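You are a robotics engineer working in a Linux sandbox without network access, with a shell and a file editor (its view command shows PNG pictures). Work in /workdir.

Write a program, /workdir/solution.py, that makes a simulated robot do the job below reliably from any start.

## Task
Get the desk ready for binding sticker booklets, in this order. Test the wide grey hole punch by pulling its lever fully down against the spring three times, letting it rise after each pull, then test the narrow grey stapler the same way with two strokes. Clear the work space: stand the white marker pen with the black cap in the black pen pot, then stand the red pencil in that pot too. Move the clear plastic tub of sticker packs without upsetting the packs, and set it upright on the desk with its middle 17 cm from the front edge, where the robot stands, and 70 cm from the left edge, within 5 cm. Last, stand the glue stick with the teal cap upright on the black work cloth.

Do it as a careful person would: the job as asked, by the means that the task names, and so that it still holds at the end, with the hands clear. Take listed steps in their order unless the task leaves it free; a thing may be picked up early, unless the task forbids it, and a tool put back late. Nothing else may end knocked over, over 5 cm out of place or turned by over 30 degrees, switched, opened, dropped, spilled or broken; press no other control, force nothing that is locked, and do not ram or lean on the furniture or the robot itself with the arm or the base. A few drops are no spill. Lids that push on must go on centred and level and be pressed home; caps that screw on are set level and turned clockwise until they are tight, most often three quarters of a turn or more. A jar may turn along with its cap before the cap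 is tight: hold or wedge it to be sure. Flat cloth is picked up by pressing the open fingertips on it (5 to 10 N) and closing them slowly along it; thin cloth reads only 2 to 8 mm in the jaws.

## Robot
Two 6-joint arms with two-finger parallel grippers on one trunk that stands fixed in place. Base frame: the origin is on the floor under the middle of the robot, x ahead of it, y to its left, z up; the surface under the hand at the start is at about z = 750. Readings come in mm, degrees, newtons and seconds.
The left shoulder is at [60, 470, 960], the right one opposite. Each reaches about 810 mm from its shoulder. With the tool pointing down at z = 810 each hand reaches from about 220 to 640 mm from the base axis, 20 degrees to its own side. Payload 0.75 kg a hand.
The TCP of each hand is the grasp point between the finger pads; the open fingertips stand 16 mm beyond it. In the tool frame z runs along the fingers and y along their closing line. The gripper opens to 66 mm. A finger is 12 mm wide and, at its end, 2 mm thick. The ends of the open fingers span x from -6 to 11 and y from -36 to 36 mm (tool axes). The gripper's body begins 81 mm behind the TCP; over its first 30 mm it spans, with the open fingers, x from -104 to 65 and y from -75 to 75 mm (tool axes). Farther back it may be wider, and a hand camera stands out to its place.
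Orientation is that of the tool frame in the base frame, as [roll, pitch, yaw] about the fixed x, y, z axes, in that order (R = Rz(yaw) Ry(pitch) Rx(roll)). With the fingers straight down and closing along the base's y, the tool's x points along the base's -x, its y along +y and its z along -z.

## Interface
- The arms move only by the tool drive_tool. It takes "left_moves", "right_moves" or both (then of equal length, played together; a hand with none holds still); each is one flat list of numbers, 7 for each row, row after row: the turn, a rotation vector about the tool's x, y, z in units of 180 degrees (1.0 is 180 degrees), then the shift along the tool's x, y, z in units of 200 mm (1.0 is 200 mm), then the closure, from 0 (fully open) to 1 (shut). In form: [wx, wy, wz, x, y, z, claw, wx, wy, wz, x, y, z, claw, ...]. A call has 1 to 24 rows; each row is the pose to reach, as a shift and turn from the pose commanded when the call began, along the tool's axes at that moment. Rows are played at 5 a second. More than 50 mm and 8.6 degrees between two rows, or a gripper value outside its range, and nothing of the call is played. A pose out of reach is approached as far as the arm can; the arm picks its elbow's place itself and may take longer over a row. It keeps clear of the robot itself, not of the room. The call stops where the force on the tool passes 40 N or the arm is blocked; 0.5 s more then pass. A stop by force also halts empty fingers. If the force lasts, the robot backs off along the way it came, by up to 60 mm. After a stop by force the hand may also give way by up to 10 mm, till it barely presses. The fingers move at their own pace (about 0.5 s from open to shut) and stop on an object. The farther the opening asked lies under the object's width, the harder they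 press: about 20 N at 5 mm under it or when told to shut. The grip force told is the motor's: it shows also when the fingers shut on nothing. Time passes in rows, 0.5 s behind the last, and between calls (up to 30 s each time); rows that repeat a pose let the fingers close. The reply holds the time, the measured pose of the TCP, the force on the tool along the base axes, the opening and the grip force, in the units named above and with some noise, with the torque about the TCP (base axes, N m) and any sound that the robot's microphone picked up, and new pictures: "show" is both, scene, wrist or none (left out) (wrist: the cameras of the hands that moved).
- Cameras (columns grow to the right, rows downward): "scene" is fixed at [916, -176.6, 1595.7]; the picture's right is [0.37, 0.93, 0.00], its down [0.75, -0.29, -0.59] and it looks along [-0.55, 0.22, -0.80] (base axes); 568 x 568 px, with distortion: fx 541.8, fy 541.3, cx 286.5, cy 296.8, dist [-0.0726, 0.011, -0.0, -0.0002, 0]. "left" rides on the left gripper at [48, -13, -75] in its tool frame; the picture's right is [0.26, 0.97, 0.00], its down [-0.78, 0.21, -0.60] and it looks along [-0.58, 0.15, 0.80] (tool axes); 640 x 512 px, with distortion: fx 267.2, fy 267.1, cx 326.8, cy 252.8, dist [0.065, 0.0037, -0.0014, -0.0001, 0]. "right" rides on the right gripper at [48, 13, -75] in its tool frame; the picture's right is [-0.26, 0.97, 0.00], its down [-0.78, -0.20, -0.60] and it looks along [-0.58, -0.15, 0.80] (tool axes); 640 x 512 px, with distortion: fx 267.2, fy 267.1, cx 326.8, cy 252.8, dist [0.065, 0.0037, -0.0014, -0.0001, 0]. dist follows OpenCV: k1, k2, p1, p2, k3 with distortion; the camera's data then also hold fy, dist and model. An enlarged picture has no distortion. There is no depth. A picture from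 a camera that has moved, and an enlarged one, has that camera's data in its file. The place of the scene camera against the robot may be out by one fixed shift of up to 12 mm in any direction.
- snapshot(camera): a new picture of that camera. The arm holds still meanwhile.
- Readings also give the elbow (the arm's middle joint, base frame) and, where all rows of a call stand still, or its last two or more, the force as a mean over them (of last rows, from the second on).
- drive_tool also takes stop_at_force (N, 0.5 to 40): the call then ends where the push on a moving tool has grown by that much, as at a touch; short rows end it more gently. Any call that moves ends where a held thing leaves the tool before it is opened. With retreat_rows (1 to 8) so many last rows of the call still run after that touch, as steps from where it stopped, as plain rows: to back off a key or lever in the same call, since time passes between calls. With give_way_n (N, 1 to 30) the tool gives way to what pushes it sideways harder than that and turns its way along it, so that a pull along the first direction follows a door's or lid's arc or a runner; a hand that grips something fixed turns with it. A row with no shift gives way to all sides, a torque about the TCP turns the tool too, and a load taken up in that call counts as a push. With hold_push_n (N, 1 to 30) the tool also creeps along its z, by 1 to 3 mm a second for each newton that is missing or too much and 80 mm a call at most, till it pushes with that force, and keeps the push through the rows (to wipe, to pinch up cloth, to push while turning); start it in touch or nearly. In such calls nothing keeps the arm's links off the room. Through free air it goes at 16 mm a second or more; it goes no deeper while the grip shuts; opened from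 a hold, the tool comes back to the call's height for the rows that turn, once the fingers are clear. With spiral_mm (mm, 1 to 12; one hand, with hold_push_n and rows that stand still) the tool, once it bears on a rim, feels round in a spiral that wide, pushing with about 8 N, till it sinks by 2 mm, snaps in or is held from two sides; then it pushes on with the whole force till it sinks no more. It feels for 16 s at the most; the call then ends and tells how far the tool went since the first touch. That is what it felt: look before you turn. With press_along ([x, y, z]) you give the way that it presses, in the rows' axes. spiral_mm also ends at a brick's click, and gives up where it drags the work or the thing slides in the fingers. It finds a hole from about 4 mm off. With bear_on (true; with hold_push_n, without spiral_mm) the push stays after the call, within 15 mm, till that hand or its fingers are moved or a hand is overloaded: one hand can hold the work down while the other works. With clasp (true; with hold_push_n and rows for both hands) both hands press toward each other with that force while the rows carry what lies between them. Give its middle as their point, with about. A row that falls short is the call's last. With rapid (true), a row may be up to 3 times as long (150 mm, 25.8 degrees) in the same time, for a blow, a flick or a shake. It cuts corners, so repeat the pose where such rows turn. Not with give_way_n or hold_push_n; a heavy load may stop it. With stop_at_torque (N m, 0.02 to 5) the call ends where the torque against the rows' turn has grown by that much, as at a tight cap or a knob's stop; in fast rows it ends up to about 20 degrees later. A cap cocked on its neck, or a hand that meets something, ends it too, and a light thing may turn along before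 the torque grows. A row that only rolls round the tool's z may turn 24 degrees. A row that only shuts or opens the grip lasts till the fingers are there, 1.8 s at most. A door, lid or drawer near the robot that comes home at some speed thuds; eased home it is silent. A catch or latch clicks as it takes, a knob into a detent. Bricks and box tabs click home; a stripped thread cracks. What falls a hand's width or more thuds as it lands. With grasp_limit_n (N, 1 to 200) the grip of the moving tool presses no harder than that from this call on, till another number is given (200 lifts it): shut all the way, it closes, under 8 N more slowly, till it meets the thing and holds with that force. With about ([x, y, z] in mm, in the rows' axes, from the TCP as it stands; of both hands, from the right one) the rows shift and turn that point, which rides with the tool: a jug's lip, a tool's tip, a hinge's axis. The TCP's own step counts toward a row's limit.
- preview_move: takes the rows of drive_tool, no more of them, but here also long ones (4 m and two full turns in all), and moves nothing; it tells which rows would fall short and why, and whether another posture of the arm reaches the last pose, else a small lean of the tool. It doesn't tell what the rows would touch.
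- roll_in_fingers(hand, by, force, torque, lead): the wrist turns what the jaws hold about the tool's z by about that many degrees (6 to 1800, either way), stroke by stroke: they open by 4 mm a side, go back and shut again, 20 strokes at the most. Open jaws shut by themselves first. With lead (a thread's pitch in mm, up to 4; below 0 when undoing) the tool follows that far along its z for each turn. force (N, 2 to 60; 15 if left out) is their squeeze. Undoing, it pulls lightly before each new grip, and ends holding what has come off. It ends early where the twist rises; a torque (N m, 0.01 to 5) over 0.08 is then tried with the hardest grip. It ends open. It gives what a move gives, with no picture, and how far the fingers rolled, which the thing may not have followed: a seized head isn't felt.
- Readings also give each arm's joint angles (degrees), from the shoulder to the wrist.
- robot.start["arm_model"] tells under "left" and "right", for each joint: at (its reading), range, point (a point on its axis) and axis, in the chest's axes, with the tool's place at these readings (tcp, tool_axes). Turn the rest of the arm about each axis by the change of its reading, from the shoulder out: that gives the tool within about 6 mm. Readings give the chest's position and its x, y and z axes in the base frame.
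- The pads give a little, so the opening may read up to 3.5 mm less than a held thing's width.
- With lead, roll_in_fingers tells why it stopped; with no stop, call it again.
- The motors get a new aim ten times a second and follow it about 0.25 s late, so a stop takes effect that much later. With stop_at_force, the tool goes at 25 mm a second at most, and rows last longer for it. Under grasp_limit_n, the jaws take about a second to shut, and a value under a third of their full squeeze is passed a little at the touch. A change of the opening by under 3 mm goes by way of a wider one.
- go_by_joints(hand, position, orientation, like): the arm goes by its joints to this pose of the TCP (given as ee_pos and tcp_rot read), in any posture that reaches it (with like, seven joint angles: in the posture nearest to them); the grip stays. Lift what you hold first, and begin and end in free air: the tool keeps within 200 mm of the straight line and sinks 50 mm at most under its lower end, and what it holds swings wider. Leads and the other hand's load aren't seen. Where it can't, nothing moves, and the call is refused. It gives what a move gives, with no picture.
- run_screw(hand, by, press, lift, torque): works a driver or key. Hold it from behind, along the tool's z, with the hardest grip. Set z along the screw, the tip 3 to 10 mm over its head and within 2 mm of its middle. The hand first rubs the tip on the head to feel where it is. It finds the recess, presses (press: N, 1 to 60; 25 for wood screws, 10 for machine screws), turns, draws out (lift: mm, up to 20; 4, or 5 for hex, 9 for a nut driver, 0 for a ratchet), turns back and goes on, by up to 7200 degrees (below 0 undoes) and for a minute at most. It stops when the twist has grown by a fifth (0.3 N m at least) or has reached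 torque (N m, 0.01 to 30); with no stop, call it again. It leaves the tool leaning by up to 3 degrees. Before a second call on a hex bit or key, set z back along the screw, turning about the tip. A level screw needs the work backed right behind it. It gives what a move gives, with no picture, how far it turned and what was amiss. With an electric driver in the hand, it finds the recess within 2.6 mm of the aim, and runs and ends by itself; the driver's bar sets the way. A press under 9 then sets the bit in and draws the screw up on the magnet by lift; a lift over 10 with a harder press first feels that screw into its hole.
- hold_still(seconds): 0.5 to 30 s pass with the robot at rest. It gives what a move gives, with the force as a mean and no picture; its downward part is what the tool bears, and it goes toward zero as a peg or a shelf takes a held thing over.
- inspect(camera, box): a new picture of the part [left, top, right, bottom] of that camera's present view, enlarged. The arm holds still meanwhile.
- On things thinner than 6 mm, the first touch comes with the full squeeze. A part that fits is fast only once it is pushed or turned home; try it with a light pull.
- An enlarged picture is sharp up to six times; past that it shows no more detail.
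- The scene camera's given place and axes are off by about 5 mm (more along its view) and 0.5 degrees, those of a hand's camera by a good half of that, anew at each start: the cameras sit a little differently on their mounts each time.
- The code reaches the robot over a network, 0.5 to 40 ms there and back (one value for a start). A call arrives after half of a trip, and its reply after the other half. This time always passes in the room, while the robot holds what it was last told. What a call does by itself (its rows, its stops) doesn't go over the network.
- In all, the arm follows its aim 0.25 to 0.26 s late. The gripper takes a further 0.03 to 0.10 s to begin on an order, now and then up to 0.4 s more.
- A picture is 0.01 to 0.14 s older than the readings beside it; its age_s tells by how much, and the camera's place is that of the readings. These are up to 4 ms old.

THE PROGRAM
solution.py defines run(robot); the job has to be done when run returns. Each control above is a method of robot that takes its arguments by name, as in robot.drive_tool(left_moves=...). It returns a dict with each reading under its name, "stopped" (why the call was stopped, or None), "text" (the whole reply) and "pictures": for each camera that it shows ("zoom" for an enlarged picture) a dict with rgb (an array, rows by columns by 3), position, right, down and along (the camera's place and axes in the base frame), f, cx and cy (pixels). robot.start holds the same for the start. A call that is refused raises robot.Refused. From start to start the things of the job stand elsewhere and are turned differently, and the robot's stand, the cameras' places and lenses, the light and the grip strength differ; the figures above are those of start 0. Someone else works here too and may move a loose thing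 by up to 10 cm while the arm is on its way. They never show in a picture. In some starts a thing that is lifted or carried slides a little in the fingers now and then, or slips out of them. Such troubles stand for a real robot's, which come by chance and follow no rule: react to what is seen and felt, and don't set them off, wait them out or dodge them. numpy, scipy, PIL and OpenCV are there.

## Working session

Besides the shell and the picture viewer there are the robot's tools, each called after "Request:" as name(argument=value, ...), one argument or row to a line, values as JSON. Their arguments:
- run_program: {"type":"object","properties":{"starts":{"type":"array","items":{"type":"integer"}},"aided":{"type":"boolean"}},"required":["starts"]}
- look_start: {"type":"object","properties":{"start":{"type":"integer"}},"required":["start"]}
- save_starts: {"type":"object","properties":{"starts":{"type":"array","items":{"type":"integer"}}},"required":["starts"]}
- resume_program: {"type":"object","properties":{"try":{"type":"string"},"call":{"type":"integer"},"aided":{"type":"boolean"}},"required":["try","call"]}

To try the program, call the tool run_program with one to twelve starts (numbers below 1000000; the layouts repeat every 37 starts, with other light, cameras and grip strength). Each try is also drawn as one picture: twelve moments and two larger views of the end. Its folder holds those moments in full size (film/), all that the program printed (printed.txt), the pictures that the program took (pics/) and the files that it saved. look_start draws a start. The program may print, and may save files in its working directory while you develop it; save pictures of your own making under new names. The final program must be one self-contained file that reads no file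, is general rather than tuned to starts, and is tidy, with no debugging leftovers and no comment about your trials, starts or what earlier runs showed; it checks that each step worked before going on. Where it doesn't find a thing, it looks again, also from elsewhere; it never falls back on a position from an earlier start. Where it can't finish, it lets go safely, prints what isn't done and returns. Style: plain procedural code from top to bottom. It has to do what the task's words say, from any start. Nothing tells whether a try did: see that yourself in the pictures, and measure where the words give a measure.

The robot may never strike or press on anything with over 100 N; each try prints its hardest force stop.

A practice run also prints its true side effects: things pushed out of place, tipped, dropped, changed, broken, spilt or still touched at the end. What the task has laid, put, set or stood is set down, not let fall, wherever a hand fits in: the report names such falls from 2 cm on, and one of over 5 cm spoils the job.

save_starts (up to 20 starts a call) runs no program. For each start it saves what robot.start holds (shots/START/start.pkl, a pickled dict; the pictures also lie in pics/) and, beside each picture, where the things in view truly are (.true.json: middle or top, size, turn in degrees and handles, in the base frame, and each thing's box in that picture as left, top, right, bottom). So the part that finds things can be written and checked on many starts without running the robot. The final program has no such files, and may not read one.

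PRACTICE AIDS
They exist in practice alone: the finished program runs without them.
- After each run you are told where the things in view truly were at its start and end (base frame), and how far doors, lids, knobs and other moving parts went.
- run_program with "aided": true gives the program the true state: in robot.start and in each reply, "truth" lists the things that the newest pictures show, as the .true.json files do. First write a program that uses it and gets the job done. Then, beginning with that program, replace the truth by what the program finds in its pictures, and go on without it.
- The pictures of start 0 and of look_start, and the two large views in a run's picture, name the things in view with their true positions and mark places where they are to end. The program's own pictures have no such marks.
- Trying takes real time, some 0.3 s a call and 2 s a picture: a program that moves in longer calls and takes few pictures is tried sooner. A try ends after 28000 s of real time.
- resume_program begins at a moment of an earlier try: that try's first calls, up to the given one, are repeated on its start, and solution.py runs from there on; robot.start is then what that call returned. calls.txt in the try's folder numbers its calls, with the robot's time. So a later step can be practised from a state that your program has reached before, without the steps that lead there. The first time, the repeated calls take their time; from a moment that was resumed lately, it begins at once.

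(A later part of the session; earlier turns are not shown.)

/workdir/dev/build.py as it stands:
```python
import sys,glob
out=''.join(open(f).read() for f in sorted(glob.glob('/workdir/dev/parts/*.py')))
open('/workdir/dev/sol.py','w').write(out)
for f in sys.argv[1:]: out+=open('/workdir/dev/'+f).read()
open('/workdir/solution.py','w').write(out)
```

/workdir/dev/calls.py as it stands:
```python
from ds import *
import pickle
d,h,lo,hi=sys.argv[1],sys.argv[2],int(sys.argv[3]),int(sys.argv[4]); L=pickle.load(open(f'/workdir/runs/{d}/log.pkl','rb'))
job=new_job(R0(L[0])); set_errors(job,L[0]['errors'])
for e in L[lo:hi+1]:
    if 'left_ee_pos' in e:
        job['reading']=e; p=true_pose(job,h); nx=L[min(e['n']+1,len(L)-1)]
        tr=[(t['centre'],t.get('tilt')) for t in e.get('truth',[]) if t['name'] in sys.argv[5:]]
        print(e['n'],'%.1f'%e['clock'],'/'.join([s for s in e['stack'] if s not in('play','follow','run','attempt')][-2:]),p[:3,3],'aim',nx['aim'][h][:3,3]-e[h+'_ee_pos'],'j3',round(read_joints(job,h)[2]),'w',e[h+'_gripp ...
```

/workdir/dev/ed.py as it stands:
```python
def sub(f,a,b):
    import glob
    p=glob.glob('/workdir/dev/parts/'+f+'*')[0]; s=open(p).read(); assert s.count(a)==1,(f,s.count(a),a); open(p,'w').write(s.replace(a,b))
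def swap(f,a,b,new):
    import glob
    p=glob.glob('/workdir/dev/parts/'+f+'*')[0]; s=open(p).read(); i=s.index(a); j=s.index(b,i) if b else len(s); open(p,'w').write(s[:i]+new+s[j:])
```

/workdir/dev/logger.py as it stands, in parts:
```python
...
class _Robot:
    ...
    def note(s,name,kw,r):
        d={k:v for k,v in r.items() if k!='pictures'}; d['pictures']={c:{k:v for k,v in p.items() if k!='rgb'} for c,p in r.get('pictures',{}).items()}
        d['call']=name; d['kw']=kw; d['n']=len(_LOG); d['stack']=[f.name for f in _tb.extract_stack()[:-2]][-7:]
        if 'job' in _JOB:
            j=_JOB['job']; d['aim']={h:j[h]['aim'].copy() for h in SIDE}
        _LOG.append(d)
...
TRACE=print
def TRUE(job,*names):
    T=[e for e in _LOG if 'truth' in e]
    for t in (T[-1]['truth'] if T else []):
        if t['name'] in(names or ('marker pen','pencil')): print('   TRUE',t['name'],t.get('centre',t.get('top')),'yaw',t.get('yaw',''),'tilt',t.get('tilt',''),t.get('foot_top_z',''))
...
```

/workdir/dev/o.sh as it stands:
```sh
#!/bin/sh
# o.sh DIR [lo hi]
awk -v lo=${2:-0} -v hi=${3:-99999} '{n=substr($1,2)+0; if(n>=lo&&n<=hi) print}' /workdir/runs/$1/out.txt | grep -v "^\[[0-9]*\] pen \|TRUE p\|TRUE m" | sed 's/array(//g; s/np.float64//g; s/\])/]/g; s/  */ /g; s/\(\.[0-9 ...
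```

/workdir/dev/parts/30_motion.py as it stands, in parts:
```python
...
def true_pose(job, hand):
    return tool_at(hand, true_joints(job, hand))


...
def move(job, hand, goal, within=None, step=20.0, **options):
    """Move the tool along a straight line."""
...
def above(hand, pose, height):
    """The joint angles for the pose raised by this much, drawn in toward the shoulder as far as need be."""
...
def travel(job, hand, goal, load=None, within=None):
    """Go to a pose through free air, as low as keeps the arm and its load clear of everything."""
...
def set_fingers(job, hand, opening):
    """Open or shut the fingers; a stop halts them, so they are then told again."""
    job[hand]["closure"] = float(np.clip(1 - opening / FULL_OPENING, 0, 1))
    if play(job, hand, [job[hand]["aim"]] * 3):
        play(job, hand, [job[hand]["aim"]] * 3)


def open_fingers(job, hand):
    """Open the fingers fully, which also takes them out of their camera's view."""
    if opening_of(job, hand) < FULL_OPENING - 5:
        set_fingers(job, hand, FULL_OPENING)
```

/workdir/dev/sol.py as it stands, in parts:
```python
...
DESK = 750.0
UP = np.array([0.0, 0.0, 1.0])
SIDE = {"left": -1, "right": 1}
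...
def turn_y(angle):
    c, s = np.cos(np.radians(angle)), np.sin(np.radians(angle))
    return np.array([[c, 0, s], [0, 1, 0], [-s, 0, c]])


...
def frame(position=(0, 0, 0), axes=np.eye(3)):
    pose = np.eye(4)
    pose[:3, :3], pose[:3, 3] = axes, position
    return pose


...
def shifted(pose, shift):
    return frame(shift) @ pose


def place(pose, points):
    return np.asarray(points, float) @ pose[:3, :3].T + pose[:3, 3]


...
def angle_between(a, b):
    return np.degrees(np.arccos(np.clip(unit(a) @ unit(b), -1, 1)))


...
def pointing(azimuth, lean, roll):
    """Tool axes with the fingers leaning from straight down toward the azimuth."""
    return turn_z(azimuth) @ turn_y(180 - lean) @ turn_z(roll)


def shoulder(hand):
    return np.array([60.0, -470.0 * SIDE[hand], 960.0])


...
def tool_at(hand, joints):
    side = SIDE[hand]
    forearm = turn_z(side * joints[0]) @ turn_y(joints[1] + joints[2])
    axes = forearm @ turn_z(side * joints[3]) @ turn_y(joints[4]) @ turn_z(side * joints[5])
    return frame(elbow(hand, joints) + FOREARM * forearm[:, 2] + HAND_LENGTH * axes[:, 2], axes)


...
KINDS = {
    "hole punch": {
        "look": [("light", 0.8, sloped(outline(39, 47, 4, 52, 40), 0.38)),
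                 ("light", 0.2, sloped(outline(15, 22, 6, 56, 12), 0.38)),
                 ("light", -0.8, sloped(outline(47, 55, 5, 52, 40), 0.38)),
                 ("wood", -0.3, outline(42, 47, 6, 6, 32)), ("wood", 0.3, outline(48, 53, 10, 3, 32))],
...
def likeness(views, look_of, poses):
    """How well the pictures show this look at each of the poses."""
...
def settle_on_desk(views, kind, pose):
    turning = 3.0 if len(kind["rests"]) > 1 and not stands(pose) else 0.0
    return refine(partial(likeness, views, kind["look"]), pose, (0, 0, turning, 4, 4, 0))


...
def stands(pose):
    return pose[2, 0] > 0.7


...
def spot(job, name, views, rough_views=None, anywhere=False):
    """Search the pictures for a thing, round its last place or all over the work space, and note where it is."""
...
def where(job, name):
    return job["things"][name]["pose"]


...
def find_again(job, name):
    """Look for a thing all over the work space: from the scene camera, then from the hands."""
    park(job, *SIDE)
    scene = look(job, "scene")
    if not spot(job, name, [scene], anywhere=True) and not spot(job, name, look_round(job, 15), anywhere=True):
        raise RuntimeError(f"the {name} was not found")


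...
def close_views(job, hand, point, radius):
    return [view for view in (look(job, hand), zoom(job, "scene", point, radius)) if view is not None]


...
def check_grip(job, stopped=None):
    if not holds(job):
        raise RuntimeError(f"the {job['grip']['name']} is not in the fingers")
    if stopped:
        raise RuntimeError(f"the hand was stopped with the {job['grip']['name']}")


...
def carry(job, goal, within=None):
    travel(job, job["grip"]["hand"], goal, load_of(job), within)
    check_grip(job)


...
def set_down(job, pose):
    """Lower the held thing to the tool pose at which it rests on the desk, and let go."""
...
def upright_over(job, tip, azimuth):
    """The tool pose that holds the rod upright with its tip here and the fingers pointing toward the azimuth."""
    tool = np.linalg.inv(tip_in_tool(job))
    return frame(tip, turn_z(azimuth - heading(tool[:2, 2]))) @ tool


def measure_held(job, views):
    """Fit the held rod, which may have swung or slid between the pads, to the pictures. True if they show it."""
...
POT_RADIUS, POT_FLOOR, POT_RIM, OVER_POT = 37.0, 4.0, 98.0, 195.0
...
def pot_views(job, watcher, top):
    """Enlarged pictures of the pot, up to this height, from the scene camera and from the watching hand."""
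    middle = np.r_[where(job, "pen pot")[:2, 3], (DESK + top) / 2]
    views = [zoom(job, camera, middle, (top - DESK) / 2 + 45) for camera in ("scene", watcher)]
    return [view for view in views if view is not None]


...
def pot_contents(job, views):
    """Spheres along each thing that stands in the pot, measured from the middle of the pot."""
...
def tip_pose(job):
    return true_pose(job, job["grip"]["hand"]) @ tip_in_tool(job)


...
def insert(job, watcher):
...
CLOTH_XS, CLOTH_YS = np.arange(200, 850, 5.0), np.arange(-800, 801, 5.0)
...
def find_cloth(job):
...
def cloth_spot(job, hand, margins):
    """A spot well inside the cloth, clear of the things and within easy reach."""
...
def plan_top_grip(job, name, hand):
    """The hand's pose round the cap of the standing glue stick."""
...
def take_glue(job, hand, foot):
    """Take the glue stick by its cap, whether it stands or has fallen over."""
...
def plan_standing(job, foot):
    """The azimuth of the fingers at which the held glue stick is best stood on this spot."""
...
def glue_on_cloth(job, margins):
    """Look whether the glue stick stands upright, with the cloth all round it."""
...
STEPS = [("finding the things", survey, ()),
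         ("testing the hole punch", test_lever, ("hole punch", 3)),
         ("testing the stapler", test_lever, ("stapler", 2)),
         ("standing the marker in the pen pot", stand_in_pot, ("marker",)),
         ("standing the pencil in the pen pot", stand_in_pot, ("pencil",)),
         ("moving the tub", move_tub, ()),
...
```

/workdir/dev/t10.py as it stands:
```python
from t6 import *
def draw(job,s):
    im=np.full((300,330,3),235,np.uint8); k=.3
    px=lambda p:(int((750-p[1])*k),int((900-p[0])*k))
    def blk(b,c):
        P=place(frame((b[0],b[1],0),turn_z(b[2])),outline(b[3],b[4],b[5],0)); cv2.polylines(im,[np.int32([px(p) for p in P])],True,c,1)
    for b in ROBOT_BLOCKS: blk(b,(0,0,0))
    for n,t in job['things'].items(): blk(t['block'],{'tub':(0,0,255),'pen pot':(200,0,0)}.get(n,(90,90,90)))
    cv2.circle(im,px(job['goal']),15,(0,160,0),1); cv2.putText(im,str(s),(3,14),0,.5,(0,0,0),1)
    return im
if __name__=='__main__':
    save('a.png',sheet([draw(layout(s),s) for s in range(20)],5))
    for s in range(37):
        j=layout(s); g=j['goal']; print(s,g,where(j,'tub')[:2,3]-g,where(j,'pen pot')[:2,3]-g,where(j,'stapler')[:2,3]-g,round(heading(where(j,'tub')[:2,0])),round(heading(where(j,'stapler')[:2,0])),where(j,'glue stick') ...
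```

```bash
cd /workdir/dev; python3 - <<'E'
from ed import sub,swap
sub('70','''        strain = np.c_[held[:, 1, 3] / 2, held[:, 1, 0] / 0.025, moved[:, 0] / 5, np.hypot(*moved[:, 1:].T) / 2.5]
''','''        swung = np.linalg.norm(poses[:, :3, 0] - expected[:3, 0], axis=1)
        strain = np.c_[held[:, 1, 3] / 2, held[:, 1, 0] / 0.025, moved[:, 0] / 5, np.hypot(*moved[:, 1:].T) / 2.5, swung / 0.12]
''')
sub('70','''    """Spheres along each thing that stands in the pot, measured from the middle of the pot."""
    pot, contents, tops = where(job, "pen pot"), {}, []
''','''    """Spheres along each thing that stands in the pot, measured from the middle of the pot.

    Of a pen that does not show clearly, the place at which it was last seen is kept as well.
    """
    pot, contents, kept, tops = where(job, "pen pot"), {}, {}, []
''')
sub('70','''        if fits.max() > 0.15:
            contents''','''        if fits.max() < 0.55 and colour + " pen" in job["contents"]:
            kept[colour + " pen before"] = job["contents"][colour + " pen"]
        if fits.max() > 0.15:
            contents''')
sub('70','''    return {name: balls - np.r_[pot[:3, 3], 0] for name, balls in contents.items()}''','''    return {**kept, **{name: balls - np.r_[pot[:3, 3], 0] for name, balls in contents.items()}}''')
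sub('70','''        if "contents" not in job:
''','''        if not job["contents"]:
''')
sub('30','''"strokes": {}, "potted": {}}''','''"strokes": {}, "potted": {}, "contents": {}}''')
sub('70','''    beside = contents[contents[:, 2] > floor - 4]
    gaps = (np.linalg.norm(spots[:, None, :2] - beside[:, :2], axis=-1) - beside[:, 3]).min(1)
''','''    beside = contents[contents[:, 2] > floor - 4]
    gaps = (np.linalg.norm(spots[:, None, :2] - beside[:, :2], axis=-1) - beside[:, 3] - 2 * (beside[:, 2] > 115)).min(1)
''')
swap('70','def lower_into_pot','def insert(','''def pot_undisturbed(job, views):
    """Whether the pictures show the pot standing squarely in its place."""
    kind, pot = KINDS["pen pot"], where(job, "pen pot")
    TRACE("pot", likeness(views, kind["look"], pot[None]) * 10, settle_on_desk(views, kind, pot)[0][:3, 3] - pot[:3, 3])
    return (likeness(views, kind["look"], pot[None])[0] > kind["least"]
            and np.linalg.norm(settle_on_desk(views, kind, pot)[0][:3, 3] - pot[:3, 3]) < 6)


def lower_into_pot(job, watcher, entry, floor, azimuth):
    """Lower the rod in stages, looking at it and the pot after each. True if its tip has got down into the pot."""
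    hand, length = job["grip"]["hand"], KINDS[job["grip"]["name"]]["length"]
    pot = where(job, "pen pot")[:3, 3]
    for height in (153, 126, POT_RIM):
        goal = pot + entry + height * UP
        stopped = move(job, hand, upright_over(job, goal, azimuth), within=1.5, step=6.0)
        check_grip(job)
        views = pot_views(job, watcher, goal[2] + length)
        astray = measure_held(job, views) and (np.linalg.norm(tip_pose(job)[:3, 3] - goal) > 12
                                               or angle_between(tip_pose(job)[:3, 2], UP) > 12)
        TRACE("at", tip_pose(job)[:3, 3] - goal, job["reading"][hand + "_ft_force"])
        TRUE(job)
        if stopped or astray or not pot_undisturbed(job, views):
            return False
    for height in (70, 44):
        move(job, hand, upright_over(job, pot + entry + height * UP, azimuth), step=5.0)
        TRACE("stage", tip_pose(job)[:3, 3] - pot - entry, job["reading"][hand + "_ft_force"])
        if tip_pose(job)[2, 3] > DESK + height + 10:
            return False
    move(job, hand, upright_over(job, pot + entry + floor * UP, azimuth), step=5.0, learn=False)
    check_grip(job)
    TRACE("bottom", tip_pose(job)[:3, 3] - pot - entry, job["reading"][hand + "_ft_force"])
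    TRUE(job)
    return tip_pose(job)[2, 3] < DESK + POT_FLOOR + 25


''')
sub('70','''        move(job, hand, shifted(true_pose(job, hand), (DESK + OVER_POT - tip_pose(job)[2, 3]) * UP), step=10.0)
''','''        move(job, hand, shifted(true_pose(job, hand), (DESK + OVER_POT - tip_pose(job)[2, 3]) * UP), step=10.0)
        views = pot_views(job, watcher, DESK + 180)
        if spot(job, "pen pot", views):
            job["contents"] = pot_contents(job, views)
''')
swap('85','def glue_on_cloth',None,'''def glue_on_cloth(job, hand):
    """Whether the glue stick stands upright with the cloth all round it. The hand looks from above to make sure."""
    name = "glue stick"

    def in_place():
        x, y = where(job, name)[:2, 3]
        return stands(where(job, name)) and job["cloth"][np.abs(CLOTH_XS - x).argmin(), np.abs(CLOTH_YS - y).argmin()] > 20

    if in_place():
        open_fingers(job, hand)
        travel(job, hand, tool_at(hand, above(hand, plan_top_grip(job, name, hand)[1], 90)))
        if not spot(job, name, close_views(job, hand, where(job, name)[:3, 3], 190)):
            find_again(job, name)
    TRUE(job, name)
    return in_place()


def stand_glue(job):
    if "cloth" not in job:
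        job["cloth"] = find_cloth(job)
    hand = min(SIDE, key=lambda side: np.linalg.norm(shoulder(side) - where(job, "glue stick")[:3, 3]))
    if glue_on_cloth(job, hand):
        return
    foot = cloth_spot(job, hand, job["cloth"])
    take_glue(job, hand, foot)
    azimuth = plan_standing(job, foot)
    carry(job, upright_over(job, foot + 20 * UP, azimuth), within=2.0)
    set_down(job, upright_over(job, foot + CLOTH_TOP * UP, azimuth))
    if not glue_on_cloth(job, hand):
        raise RuntimeError("the glue stick does not stand on the cloth")
''')
sub('85','''CLOTH_XS, CLOTH_YS = np.arange(200, 850, 5.0), np.arange(-800, 801, 5.0)
''','''CLOTH_XS, CLOTH_YS = np.arange(200, 850, 5.0), np.arange(-800, 801, 5.0)
CLOTH_TOP = 3.5  # the stick is let go at the top of the cloth's folds, so as not to press or drag it
''')
E
python3 mkres.py 014_start34 274 6; python3 - <<'E'
s=open('/workdir/dev/res.py').read()
import re
s=s.replace("    if 6>3:","    note(job,'glue stick',frame((485,-366,798.5),turn_y(-90)))\n    if 6>3:")
open('/workdir/dev/res.py','w').write(s)
E
python3 build.py res.py logger.py; python3 -c "import sol"; head -5 ../runs/014_start34/calls.txt; grep -n "^27[3-6]" ../runs/014_start34/calls.txt
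```

```text
1 3.6 s drive_tool
2 6.9 s drive_tool
3 11.2 s drive_tool
4 15.3 s drive_tool
5 15.3 s snapshot
273:273 545.5 s drive_tool
274:274 550.1 s drive_tool
275:275 550.1 s snapshot
276:276 550.2 s inspect
```

Request:
resume_program(
  try="014_start34",
  call=274,
  aided=true,
)

```text
start 34: the program ran to its end; ended at 596 s after 28 calls; force stops 0; side effects: none; picture: runs/015_start34/film.png
truly, at the start (base frame, mm): hole punch lever middle [330.0, -110.0, 808.0], turned to -0.0 degrees (shut 0.0, open 16.0); stapler arm middle [360.0, 69.0, 791.0], turned to -0.0 degrees (shut 0.0, open 9.0); marker pen middle [457.0, 101.0, 759.0], turned -86.0 degrees; pen pot top [555.0, 295.0, 754.0], turned -152.0 degrees; pencil middle [304.0, 323.0, 754.0], turned 35.0 degrees; sticker tub middle [639.0, 77.0, 783.0], turned -135.0 degrees; desk front strip top [275.0, 50.0, 750.0], turned -90.0 degrees; glue stick middle [334.0, -239.0, 798.0], turned 48.0 degrees; work cloth middle [567.0, -239.0, 751.0]; pen middle [530.0, 282.0, 825.0], turned 30.0 degrees; pencil middle [554.0, 263.0, 839.0], turned 89.0 degrees; pen middle [530.0, 309.0, 825.0], turned -32.0 degrees; hole punch middle [340.0, -110.0, 769.0], turned -90.0 degrees; pencil middle [556.0, 327.0, 839.0], turned -90.0 degrees; pen middle [579.0, 279.0, 825.0], turned 144.0 degrees; stapler middle [360.0, 70.0, 766.0], turned -90.0 degrees
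truly, at the end (base frame, mm): hole punch lever middle [332.0, -110.0, 808.0], turned to -0.0 degrees (shut 0.0, open 16.0); stapler arm middle [360.0, 68.0, 791.0], turned to -0.0 degrees (shut 0.0, open 9.0); marker pen middle [550.0, 295.0, 821.0], turned 5.0 degrees; pen pot top [555.0, 295.0, 754.0], turned -152.0 degrees; pencil middle [556.0, 316.0, 839.0], turned -26.0 degrees; sticker tub middle [328.0, 266.0, 783.0], turned -19.0 degrees; desk front strip top [275.0, 50.0, 750.0], turned -90.0 degrees; glue stick middle [500.0, -297.0, 800.0], turned 27.0 degrees; work cloth middle [567.0, -239.0, 751.0]; dot sticker pack middle [328.0, 310.0, 786.0], turned -19.0 degrees; dot sticker pack middle [324.0, 306.0, 782.0], turned -19.0 degrees; index card middle [490.0, 840.0, 751.0], turned -87.0 degrees; thank-you sticker pack middle [318.0, 283.0, 786.0], turned -19.0 degrees; letter sheet middle [530.0, -815.0, 750.0]; flower sticker pack middle [311.0, 281.0, 784.0], turned -19.0 degrees; landscape sticker pack middle [356.0, 285.0, 786.0], turned -19.0 degrees
truly, parts that move: hole punch lever turns from 0 (shut) to 16 (open) degrees: -0 at the start, -0 to 16 on the way, -0 at the end; stapler arm turns from 0 (shut) to 9 (open) degrees: -0 at the start, -0 to 9 on the way, -0 at the end; pen case lid turns from 0 (shut) to 115 (open) degrees: -0 at the start, -0 to -0 on the way, -0 at the end; resin lamp switch slides from 0 (shut) to 12 (open) mm: 0 at the start, 0 to 0 on the way, 0 at the end
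```

```bash
cd /workdir/dev; ./o.sh 015_start34; python3 calls.py 015_start34 right 0 30 "glue stick" | cut -c1-200
```

```text
[2] TRUE glue stick [484.0, -363.0, 800.0] yaw 30.0 tilt 0 [751.0, 848.0]
[6] fit ['glue stick'] [ 484.4 -359.5 798.5] 0 [0.65, 0.65, 0.25, 0.65]
[12] fit ['glue stick'] [ 481.3 -362.3 798.5] 0 [0.66, 0.59, 0.23, 0.66]
[12] last look glue stick ([0., 0., 0.], [ 0. , -2.8, 3.1])
[14] take glue stick ([-0.1, 0. , 0. ], [-0.7, 0.5, -0.6]) 23.6 [1.8, 1.0, 5.7]
[20] down ([-0.1, -0. , 0.2], [-0.3, 0.8, 1.9]) [-10.6, -4.7, 2.5]
[20] TRUE sticker tub [328.0, 266.0, 783.0] yaw -19.0 tilt 0 [750.0, 816.0]
[20] TRUE glue stick [499.0, -295.0, 801.0] yaw 27.0 tilt 1 [752.0, 850.0]
[27] fit ['glue stick'] [ 500.2 -292.3 798.5] 0 [0.65, 0.25, 0.21, 0.65]
[27] TRUE glue stick [500.0, -297.0, 800.0] yaw 27.0 tilt 0 [751.0, 848.0]
[28] All done.
0 549.2 _run_code/<module> [ 277.1 -629.8 1049.4] aim [-2.9  3.2  9.3] j3 110 w 50.3 F [11.3, -7.7, 3.9]  ([484.0, -363.0, 800.0], 0)
3 552.1 open_fingers/set_fingers [ 276.9 -629.5 1049.3] aim [-2.7  2.9  9.4] j3 110 w 66.1 F [1.1, 0.0, 1.6]  ([484.0, -363.0, 800.0], 0)
4 556.7 approach/travel [ 484.4 -370.3  896.2] aim [ 3.2  0.8 -0.4] j3 93 w 66.1 F [-14.3, -3.8, 1.2]  ([484.0, -363.0, 800.0], 0)
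7 559.6 take/set_fingers [ 486.2 -369.8  896.1] aim [ 1.4  0.3 -0.3] j3 93 w 50.1 F [-15.3, -3.4, -0.9]  ([484.0, -363.0, 800.0], 0)
8 561.1 take/move [ 482.3 -354.6  874.5] aim [-1.9 -1.6 -4.9] j3 94 w 50.1 F [0.8, -0.3, 5.7]  ([484.0, -363.0, 800.0], 0)
9 562.5 move/settle [ 483.2 -358.9  872.3] aim [ 1.5 -3.8  6.2] j3 95 w 50.1 F [12.1, 4.6, -0.7]  ([484.0, -363.0, 800.0], 0)
10 563.8 move/settle [ 485.  -360.4  874.4] aim [ 4.  -2.1 11.5] j3 95 w 50.1 F [-2.6, -0.3, -5.8]  ([484.0, -363.0, 800.0], 0)
13 568.7 take/move [ 485.4 -359.4  826.2] aim [-2.3 -3.3 -4.8] j3 97 w 50.1 F [2.4, 0.2, 6.0]  ([484.0, -363.0, 800.0], 0)
14 570.0 take/set_fingers [ 484.9 -358.9  825.6] aim [-1.8 -3.8 -4.2] j3 97 w 23.6 F [1.8, 1.0, 5.7]  ([483.0, -360.0, 799.0], 2)
15 571.8 lift/move [ 484.3 -358.9  847.1] aim [ 5.7 -2.2 15.9] j3 96 w 23.6 F [3.8, 2.0, -9.3]  ([482.0, -361.0, 821.0], 2)
16 573.8 carry/travel [ 500.6 -296.2  845.5] aim [ 1.4 -0.4 -1.4] j3 87 w 23.6 F [-15.7, -7.9, -0.3]  ([499.0, -298.0, 819.0], 2)
17 575.4 touch_down/move [ 500.5 -295.1  839.7] aim [-1.8 -2.2 -5.6] j3 87 w 23.6 F [2.3, 0.2, 5.2]  ([499.0, -297.0, 814.0], 2)
18 576.9 touch_down/move [ 500.6 -295.1  834.7] aim [-1.2 -3.5 -6.1] j3 87 w 23.6 F [2.1, 1.3, 5.9]  ([499.0, -297.0, 809.0], 2)
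19 578.4 touch_down/move [ 499.8 -294.7  828.1] aim [ 0.1 -2.8 -4.5] j3 87 w 23.6 F [-7.0, -2.2, 2.4]  ([498.0, -296.0, 802.0], 1)
20 579.8 set_down/move [ 500.9 -294.1  827.2] aim [ 3.1 -1.8 -1.7] j3 87 w 23.6 F [-10.6, -4.7, 2.5]  ([499.0, -295.0, 801.0], 1)
21 581.9 set_down/set_fingers [ 500.8 -294.1  827.1] aim [ 3.2 -1.8 -1.6] j3 87 w 29.7 F [3.3, 1.6, 0.7]  ([500.0, -297.0, 800.0], 0)
22 583.7 release/set_fingers [ 500.7 -294.1  827. ] aim [ 3.3 -1.8 -1.5] j3 87 w 49.9 F [3.2, 1.2, 0.3]  ([500.0, -297.0, 800.0], 0)
23 586.0 release/move [ 500.9 -295.5  886.5] aim [ 4.5 -0.2 18.5] j3 83 w 49.9 F [0.5, 0.3, -9.9]  ([500.0, -297.0, 800.0], 0)
24 587.3 open_fingers/set_fingers [ 501.5 -296.1  887.3] aim [ 3.9  0.4 17.7] j3 83 w 65.6 F [1.5, 1.5, -8.2]  ([500.0, -297.0, 800.0], 0)
25 589.0 glue_on_cloth/travel [ 500.3 -295.2  915.6] aim [ 2.7  1.  17.4] j3 80 w 65.6 F [1.4, -0.5, -8.9]  ([500.0, -297.0, 800.0], 0)
28 595.6 park/travel [ 277.9 -626.7 1049.3] aim [ 226.   334.6 -116.8] j3 110 w 65.6 F [11.1, -6.5, 2.1]  ([500.0, -297.0, 800.0], 0)
```

```bash
cd /workdir/dev; cat > x9.py <<'E'


def knock(job):
    job['cloth']=np.full((len(CLOTH_XS),len(CLOTH_YS)),0.)
    p=frame((484-50,-363-45,845),pointing(20,0,0)); travel(job,'right',shifted(p,80*UP)); set_fingers(job,'right',0); move(job,'right',p,within=2.)
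    move(job,'right',shifted(p,[75,67,0])); move(job,'right',shifted(p,[75,67,90])); TRUE(job,'glue stick')
    m=find_cloth(job); job['cloth']=cv2.morphologyEx(m,cv2.MORPH_CLOSE,np.ones((31,31)))
STEPS.insert(0,('k',knock,()))
E
python3 build.py res.py x9.py logger.py
```

```text
(no output)
```

Request:
resume_program(
  try="014_start34",
  call=274,
  aided=true,
)

```text
start 34: the program ran to its end; ended at 667 s after 65 calls; force stops 0; side effects: none; picture: runs/016_start34/film.png
truly, at the start (base frame, mm): hole punch lever middle [330.0, -110.0, 808.0], turned to -0.0 degrees (shut 0.0, open 16.0); stapler arm middle [360.0, 69.0, 791.0], turned to -0.0 degrees (shut 0.0, open 9.0); marker pen middle [457.0, 101.0, 759.0], turned -86.0 degrees; pen pot top [555.0, 295.0, 754.0], turned -152.0 degrees; pencil middle [304.0, 323.0, 754.0], turned 35.0 degrees; sticker tub middle [639.0, 77.0, 783.0], turned -135.0 degrees; desk front strip top [275.0, 50.0, 750.0], turned -90.0 degrees; glue stick middle [334.0, -239.0, 798.0], turned 48.0 degrees; work cloth middle [567.0, -239.0, 751.0]; pen middle [530.0, 282.0, 825.0], turned 30.0 degrees; pencil middle [554.0, 263.0, 839.0], turned 89.0 degrees; pen middle [530.0, 309.0, 825.0], turned -32.0 degrees; hole punch middle [340.0, -110.0, 769.0], turned -90.0 degrees; pencil middle [556.0, 327.0, 839.0], turned -90.0 degrees; pen middle [579.0, 279.0, 825.0], turned 144.0 degrees; stapler middle [360.0, 70.0, 766.0], turned -90.0 degrees
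truly, at the end (base frame, mm): hole punch lever middle [332.0, -110.0, 808.0], turned to -0.0 degrees (shut 0.0, open 16.0); stapler arm middle [360.0, 68.0, 791.0], turned to -0.0 degrees (shut 0.0, open 9.0); marker pen middle [550.0, 295.0, 821.0], turned 5.0 degrees; pen pot top [555.0, 295.0, 754.0], turned -152.0 degrees; pencil middle [556.0, 316.0, 839.0], turned -26.0 degrees; sticker tub middle [328.0, 266.0, 783.0], turned -19.0 degrees; desk front strip top [275.0, 50.0, 750.0], turned -90.0 degrees; glue stick middle [499.0, -249.0, 800.0], turned 79.0 degrees; work cloth middle [567.0, -241.0, 752.0]; dot sticker pack middle [328.0, 310.0, 786.0], turned -19.0 degrees; dot sticker pack middle [324.0, 306.0, 782.0], turned -19.0 degrees; index card middle [490.0, 840.0, 751.0], turned -87.0 degrees; letter sheet middle [530.0, -815.0, 750.0]; thank-you sticker pack middle [318.0, 283.0, 786.0], turned -19.0 degrees; flower sticker pack middle [311.0, 281.0, 784.0], turned -19.0 degrees; landscape sticker pack middle [356.0, 285.0, 786.0], turned -19.0 degrees
truly, parts that move: hole punch lever turns from 0 (shut) to 16 (open) degrees: -0 at the start, -0 to -0 on the way, -0 at the end; stapler arm turns from 0 (shut) to 9 (open) degrees: -0 at the start, -0 to -0 on the way, -0 at the end; pen case lid turns from 0 (shut) to 115 (open) degrees: -0 at the start, -0 to -0 on the way, -0 at the end
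```

```bash
cd /workdir/dev; ./o.sh 016_start34; python3 calls.py 016_start34 right 25 70 "glue stick" | cut -c1-170 | tail -32
```

```text
[7] TRUE glue stick [526.0, -324.0, 763.0] yaw -47.0 tilt 90 [748.0, 778.0]
[11] fit ['glue stick'] [ 525.7 -320.5 762.5] 41 [0.74, 0.52, 0.47, 0.16]
[11] TRUE glue stick [526.0, -324.0, 763.0] yaw -47.0 tilt 90 [748.0, 778.0]
[16] fit ['glue stick'] [ 527.8 -320.6 762.5] 40 [0.75, 0.52, 0.53, 0.75]
[22] fit ['glue stick'] [ 526.9 -320.8 762.5] 41 [0.76, 0.52, 0.52, 0.76]
[22] last look glue stick ([0. , 0. , 1.3], [-0.8, 0.4, 0. ])
[24] take glue stick ([-0.2, 0.1, -0.3], [ 1. , -0.8, -2.5]) 23.1 [-5.9, -2.3, 7.1]
[35] down ([-0.2, 0.1, 0.3], [ 1.1, 0.3, -0.9]) [-1.1, 0.9, 6.5]
[35] TRUE sticker tub [328.0, 266.0, 783.0] yaw -19.0 tilt 0 [750.0, 816.0]
[35] TRUE glue stick [491.0, -323.0, 763.0] yaw 3.0 tilt 90 [748.0, 779.0]
[42] fit ['glue stick'] [ 489.3 -321.4 762.5] 90 [0.7, 0.52, 0.48, 0.7]
[48] fit ['glue stick'] [ 489.1 -319.8 762.5] 91 [0.63, 0.54, 0.52, 0.64]
[48] last look glue stick ([0. , 0. , 0.6], [1.6, 0.2, 0. ])
[50] take glue stick ([-0.3, 0.5, 0.2], [-0.4, 2.6, -2.8]) 24.0 [-15.2, -11.5, 6.8]
[56] down ([0.1, 0.1, 0.3], [ 2. , -0.9, -0. ]) [-12.4, -1.7, 8.0]
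[56] TRUE sticker tub [328.0, 266.0, 783.0] yaw -19.0 tilt 0 [750.0, 816.0]
[56] TRUE glue stick [499.0, -247.0, 799.0] yaw 77.0 tilt 1 [750.0, 847.0]
[64] fit ['glue stick'] [ 499.6 -245.4 798.5] 0 [0.61, 0.34, 0.28, 0.61]
[64] TRUE glue stick [499.0, -249.0, 800.0] yaw 79.0 tilt 0 [751.0, 848.0]
[65] All done.
28 599.2 travel/settle [ 490.6 -331.3  791. ] aim [ 8.  -2.4 16.2] j3 95 w 23.1 F [6.0, 3.0, -8.2]  ([491.0, -325.0, 784.0], 90)
29 600.5 travel/settle [ 491.8 -332.   794.1] aim [ 3.7 -2.2 15. ] j3 95 w 23.1 F [12.4, 4.1, -9.1]  ([492.0, -325.0, 787.0], 90)
30 601.9 travel/settle [ 488.8 -331.6  792.6] aim [-2.1 -3.4 -2.9] j3 95 w 23.1 F [2.4, 0.7, 4.7]  ([489.0, -325.0, 786.0], 90)
31 603.4 touch_down/move [ 488.6 -330.5  788.3] aim [-1.1 -3.2 -4.4] j3 95 w 22.7 F [-3.3, -2.4, 4.8]  ([489.0, -324.0, 781.0], 90)
32 605.1 touch_down/move [ 489.6 -330.4  782.9] aim [-1.  -5.6 -4.8] j3 95 w 22.7 F [0.5, 0.5, 4.4]  ([490.0, -324.0, 776.0], 90)
33 606.9 touch_down/move [ 489.8 -330.5  776.6] aim [-0.8 -5.7 -4.2] j3 95 w 22.7 F [-1.6, 0.3, 5.4]  ([490.0, -324.0, 769.0], 90)
34 608.6 touch_down/move [ 489.4 -329.3  770.6] aim [-1.1 -3.9 -3.9] j3 95 w 22.7 F [-6.7, -3.2, 5.0]  ([490.0, -323.0, 764.0], 90)
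35 610.0 set_down/move [ 490.3 -329.9  770.4] aim [-2.4 -6.  -6.1] j3 95 w 22.7 F [-1.1, 0.9, 6.5]  ([491.0, -323.0, 763.0], 90)
36 612.3 set_down/set_fingers [ 490.7 -329.9  770.5] aim [-2.8 -6.  -6.2] j3 95 w 30.3 F [-3.4, -1.1, 0.3]  ([492.0, -323.0, 763.0], 90)
37 613.7 release/set_fingers [ 490.7 -329.9  770.5] aim [-2.8 -6.  -6.2] j3 95 w 44.9 F [5.3, 2.4, 1.2]  ([492.0, -323.0, 763.0], 90)
38 616.2 release/move [ 490.2 -331.3  830.8] aim [ 6.8 -2.1 16.6] j3 94 w 45.3 F [1.1, 1.6, -8.9]  ([492.0, -323.0, 763.0], 90)
39 617.5 open_fingers/set_fingers [ 490.5 -331.3  832.1] aim [ 6.4 -2.1 15.3] j3 94 w 66.0 F [5.1, 2.2, -6.9]  ([492.0, -323.0, 763.0], 90)
40 621.1 approach/travel [ 492.  -289.4  828.6] aim [ 0.  -2.  -3.3] j3 66 w 66.0 F [-12.3, -9.3, 3.9]  ([492.0, -323.0, 763.0], 90)
43 623.5 take/set_fingers [ 492.5 -289.   827.9] aim [-0.5 -2.4 -2.6] j3 66 w 45.2 F [-10.3, -8.1, 4.1]  ([492.0, -323.0, 763.0], 90)
44 625.0 take/move [ 492.4 -289.8  804.3] aim [-2.6 -5.5 -5.5] j3 67 w 45.2 F [2.9, 1.8, 4.4]  ([492.0, -323.0, 763.0], 90)
45 626.4 move/settle [ 487.7 -292.2  799.7] aim [ 3.8 -1.1 14.5] j3 68 w 45.2 F [18.0, 13.4, -8.4]  ([492.0, -323.0, 763.0], 90)
46 627.7 move/settle [ 489.7 -291.9  801.6] aim [ 6.5 -0.  18.2] j3 68 w 45.2 F [-0.6, -0.8, -8.6]  ([492.0, -323.0, 763.0], 90)
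49 631.5 take/move [ 490.8 -290.6  774.1] aim [ 0.4 -3.6 -4.1] j3 66 w 45.2 F [-11.1, -9.1, 6.8]  ([492.0, -323.0, 763.0], 90)
50 633.0 take/set_fingers [ 491.9 -289.7  773.4] aim [-0.7 -4.5 -3.4] j3 66 w 24.0 F [-15.2, -11.5, 6.8]  ([493.0, -323.0, 763.0], 90)
51 635.2 lift/move [ 490.5 -290.5  812.1] aim [ 4.3 -1.1 17.1] j3 67 w 24.0 F [10.5, 8.2, -8.9]  ([492.0, -324.0, 802.0], 90)
52 640.9 carry/travel [ 499.9 -256.9  851.4] aim [-1.7 -2.  -5.7] j3 96 w 24.0 F [2.4, -1.5, 4.7]  ([500.0, -249.0, 815.0], 1)
53 642.4 touch_down/move [ 499.1 -256.3  845.8] aim [-1.1 -1.9 -6. ] j3 97 w 24.0 F [0.5, -1.4, 5.3]  ([499.0, -249.0, 810.0], 1)
54 644.2 touch_down/move [ 499.6 -255.2  840.1] aim [-1.7 -2.7 -6.2] j3 97 w 24.0 F [1.4, -1.6, 3.8]  ([500.0, -248.0, 804.0], 1)
55 645.9 touch_down/move [ 499.1 -254.9  835.7] aim [-0.3 -2.9 -7. ] j3 97 w 24.0 F [-5.5, -1.9, 7.3]  ([499.0, -247.0, 799.0], 1)
56 647.2 set_down/move [ 499.1 -254.5  835.2] aim [ 0.7 -3.5 -7.9] j3 97 w 24.0 F [-12.4, -1.7, 8.0]  ([499.0, -247.0, 799.0], 1)
57 649.2 set_down/set_fingers [ 499.7 -253.8  835.6] aim [ 0.1 -4.2 -8.3] j3 97 w 29.6 F [0.3, 0.7, 0.1]  ([499.0, -249.0, 800.0], 0)
58 650.5 release/set_fingers [ 499.6 -253.8  835.6] aim [ 0.2 -4.2 -8.3] j3 97 w 44.7 F [3.6, 0.2, 0.2]  ([499.0, -249.0, 800.0], 0)
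59 652.9 release/move [ 496.2 -273.5  885.5] aim [ 4.8 -2.5 15.1] j3 97 w 44.7 F [0.3, 1.6, -8.6]  ([499.0, -249.0, 800.0], 0)
60 654.2 open_fingers/set_fingers [ 496.5 -273.9  886.3] aim [ 4.4 -2.1 14.3] j3 97 w 65.6 F [-0.8, 0.9, -9.1]  ([499.0, -249.0, 800.0], 0)
61 657.6 glue_on_cloth/travel [ 485.  -249.1  912.7] aim [ 0.8 -0.5 -2. ] j3 80 w 65.6 F [-16.9, -6.7, -1.3]  ([499.0, -249.0, 800.0], 0)
62 660.5 glue_on_cloth/travel [ 502.7 -242.7  917.9] aim [-2.  -1.5 -6.9] j3 73 w 65.6 F [2.1, 0.9, 5.5]  ([499.0, -249.0, 800.0], 0)
65 667.4 park/travel [ 276.2 -626.5 1046.5] aim [ 225.6  384.6 -136.1] j3 111 w 65.6 F [11.3, -8.1, 4.4]  ([499.0, -249.0, 800.0], 0)
```

```bash
cd /workdir/dev; python3 build.py logger.py
```

```text
(no output)
```

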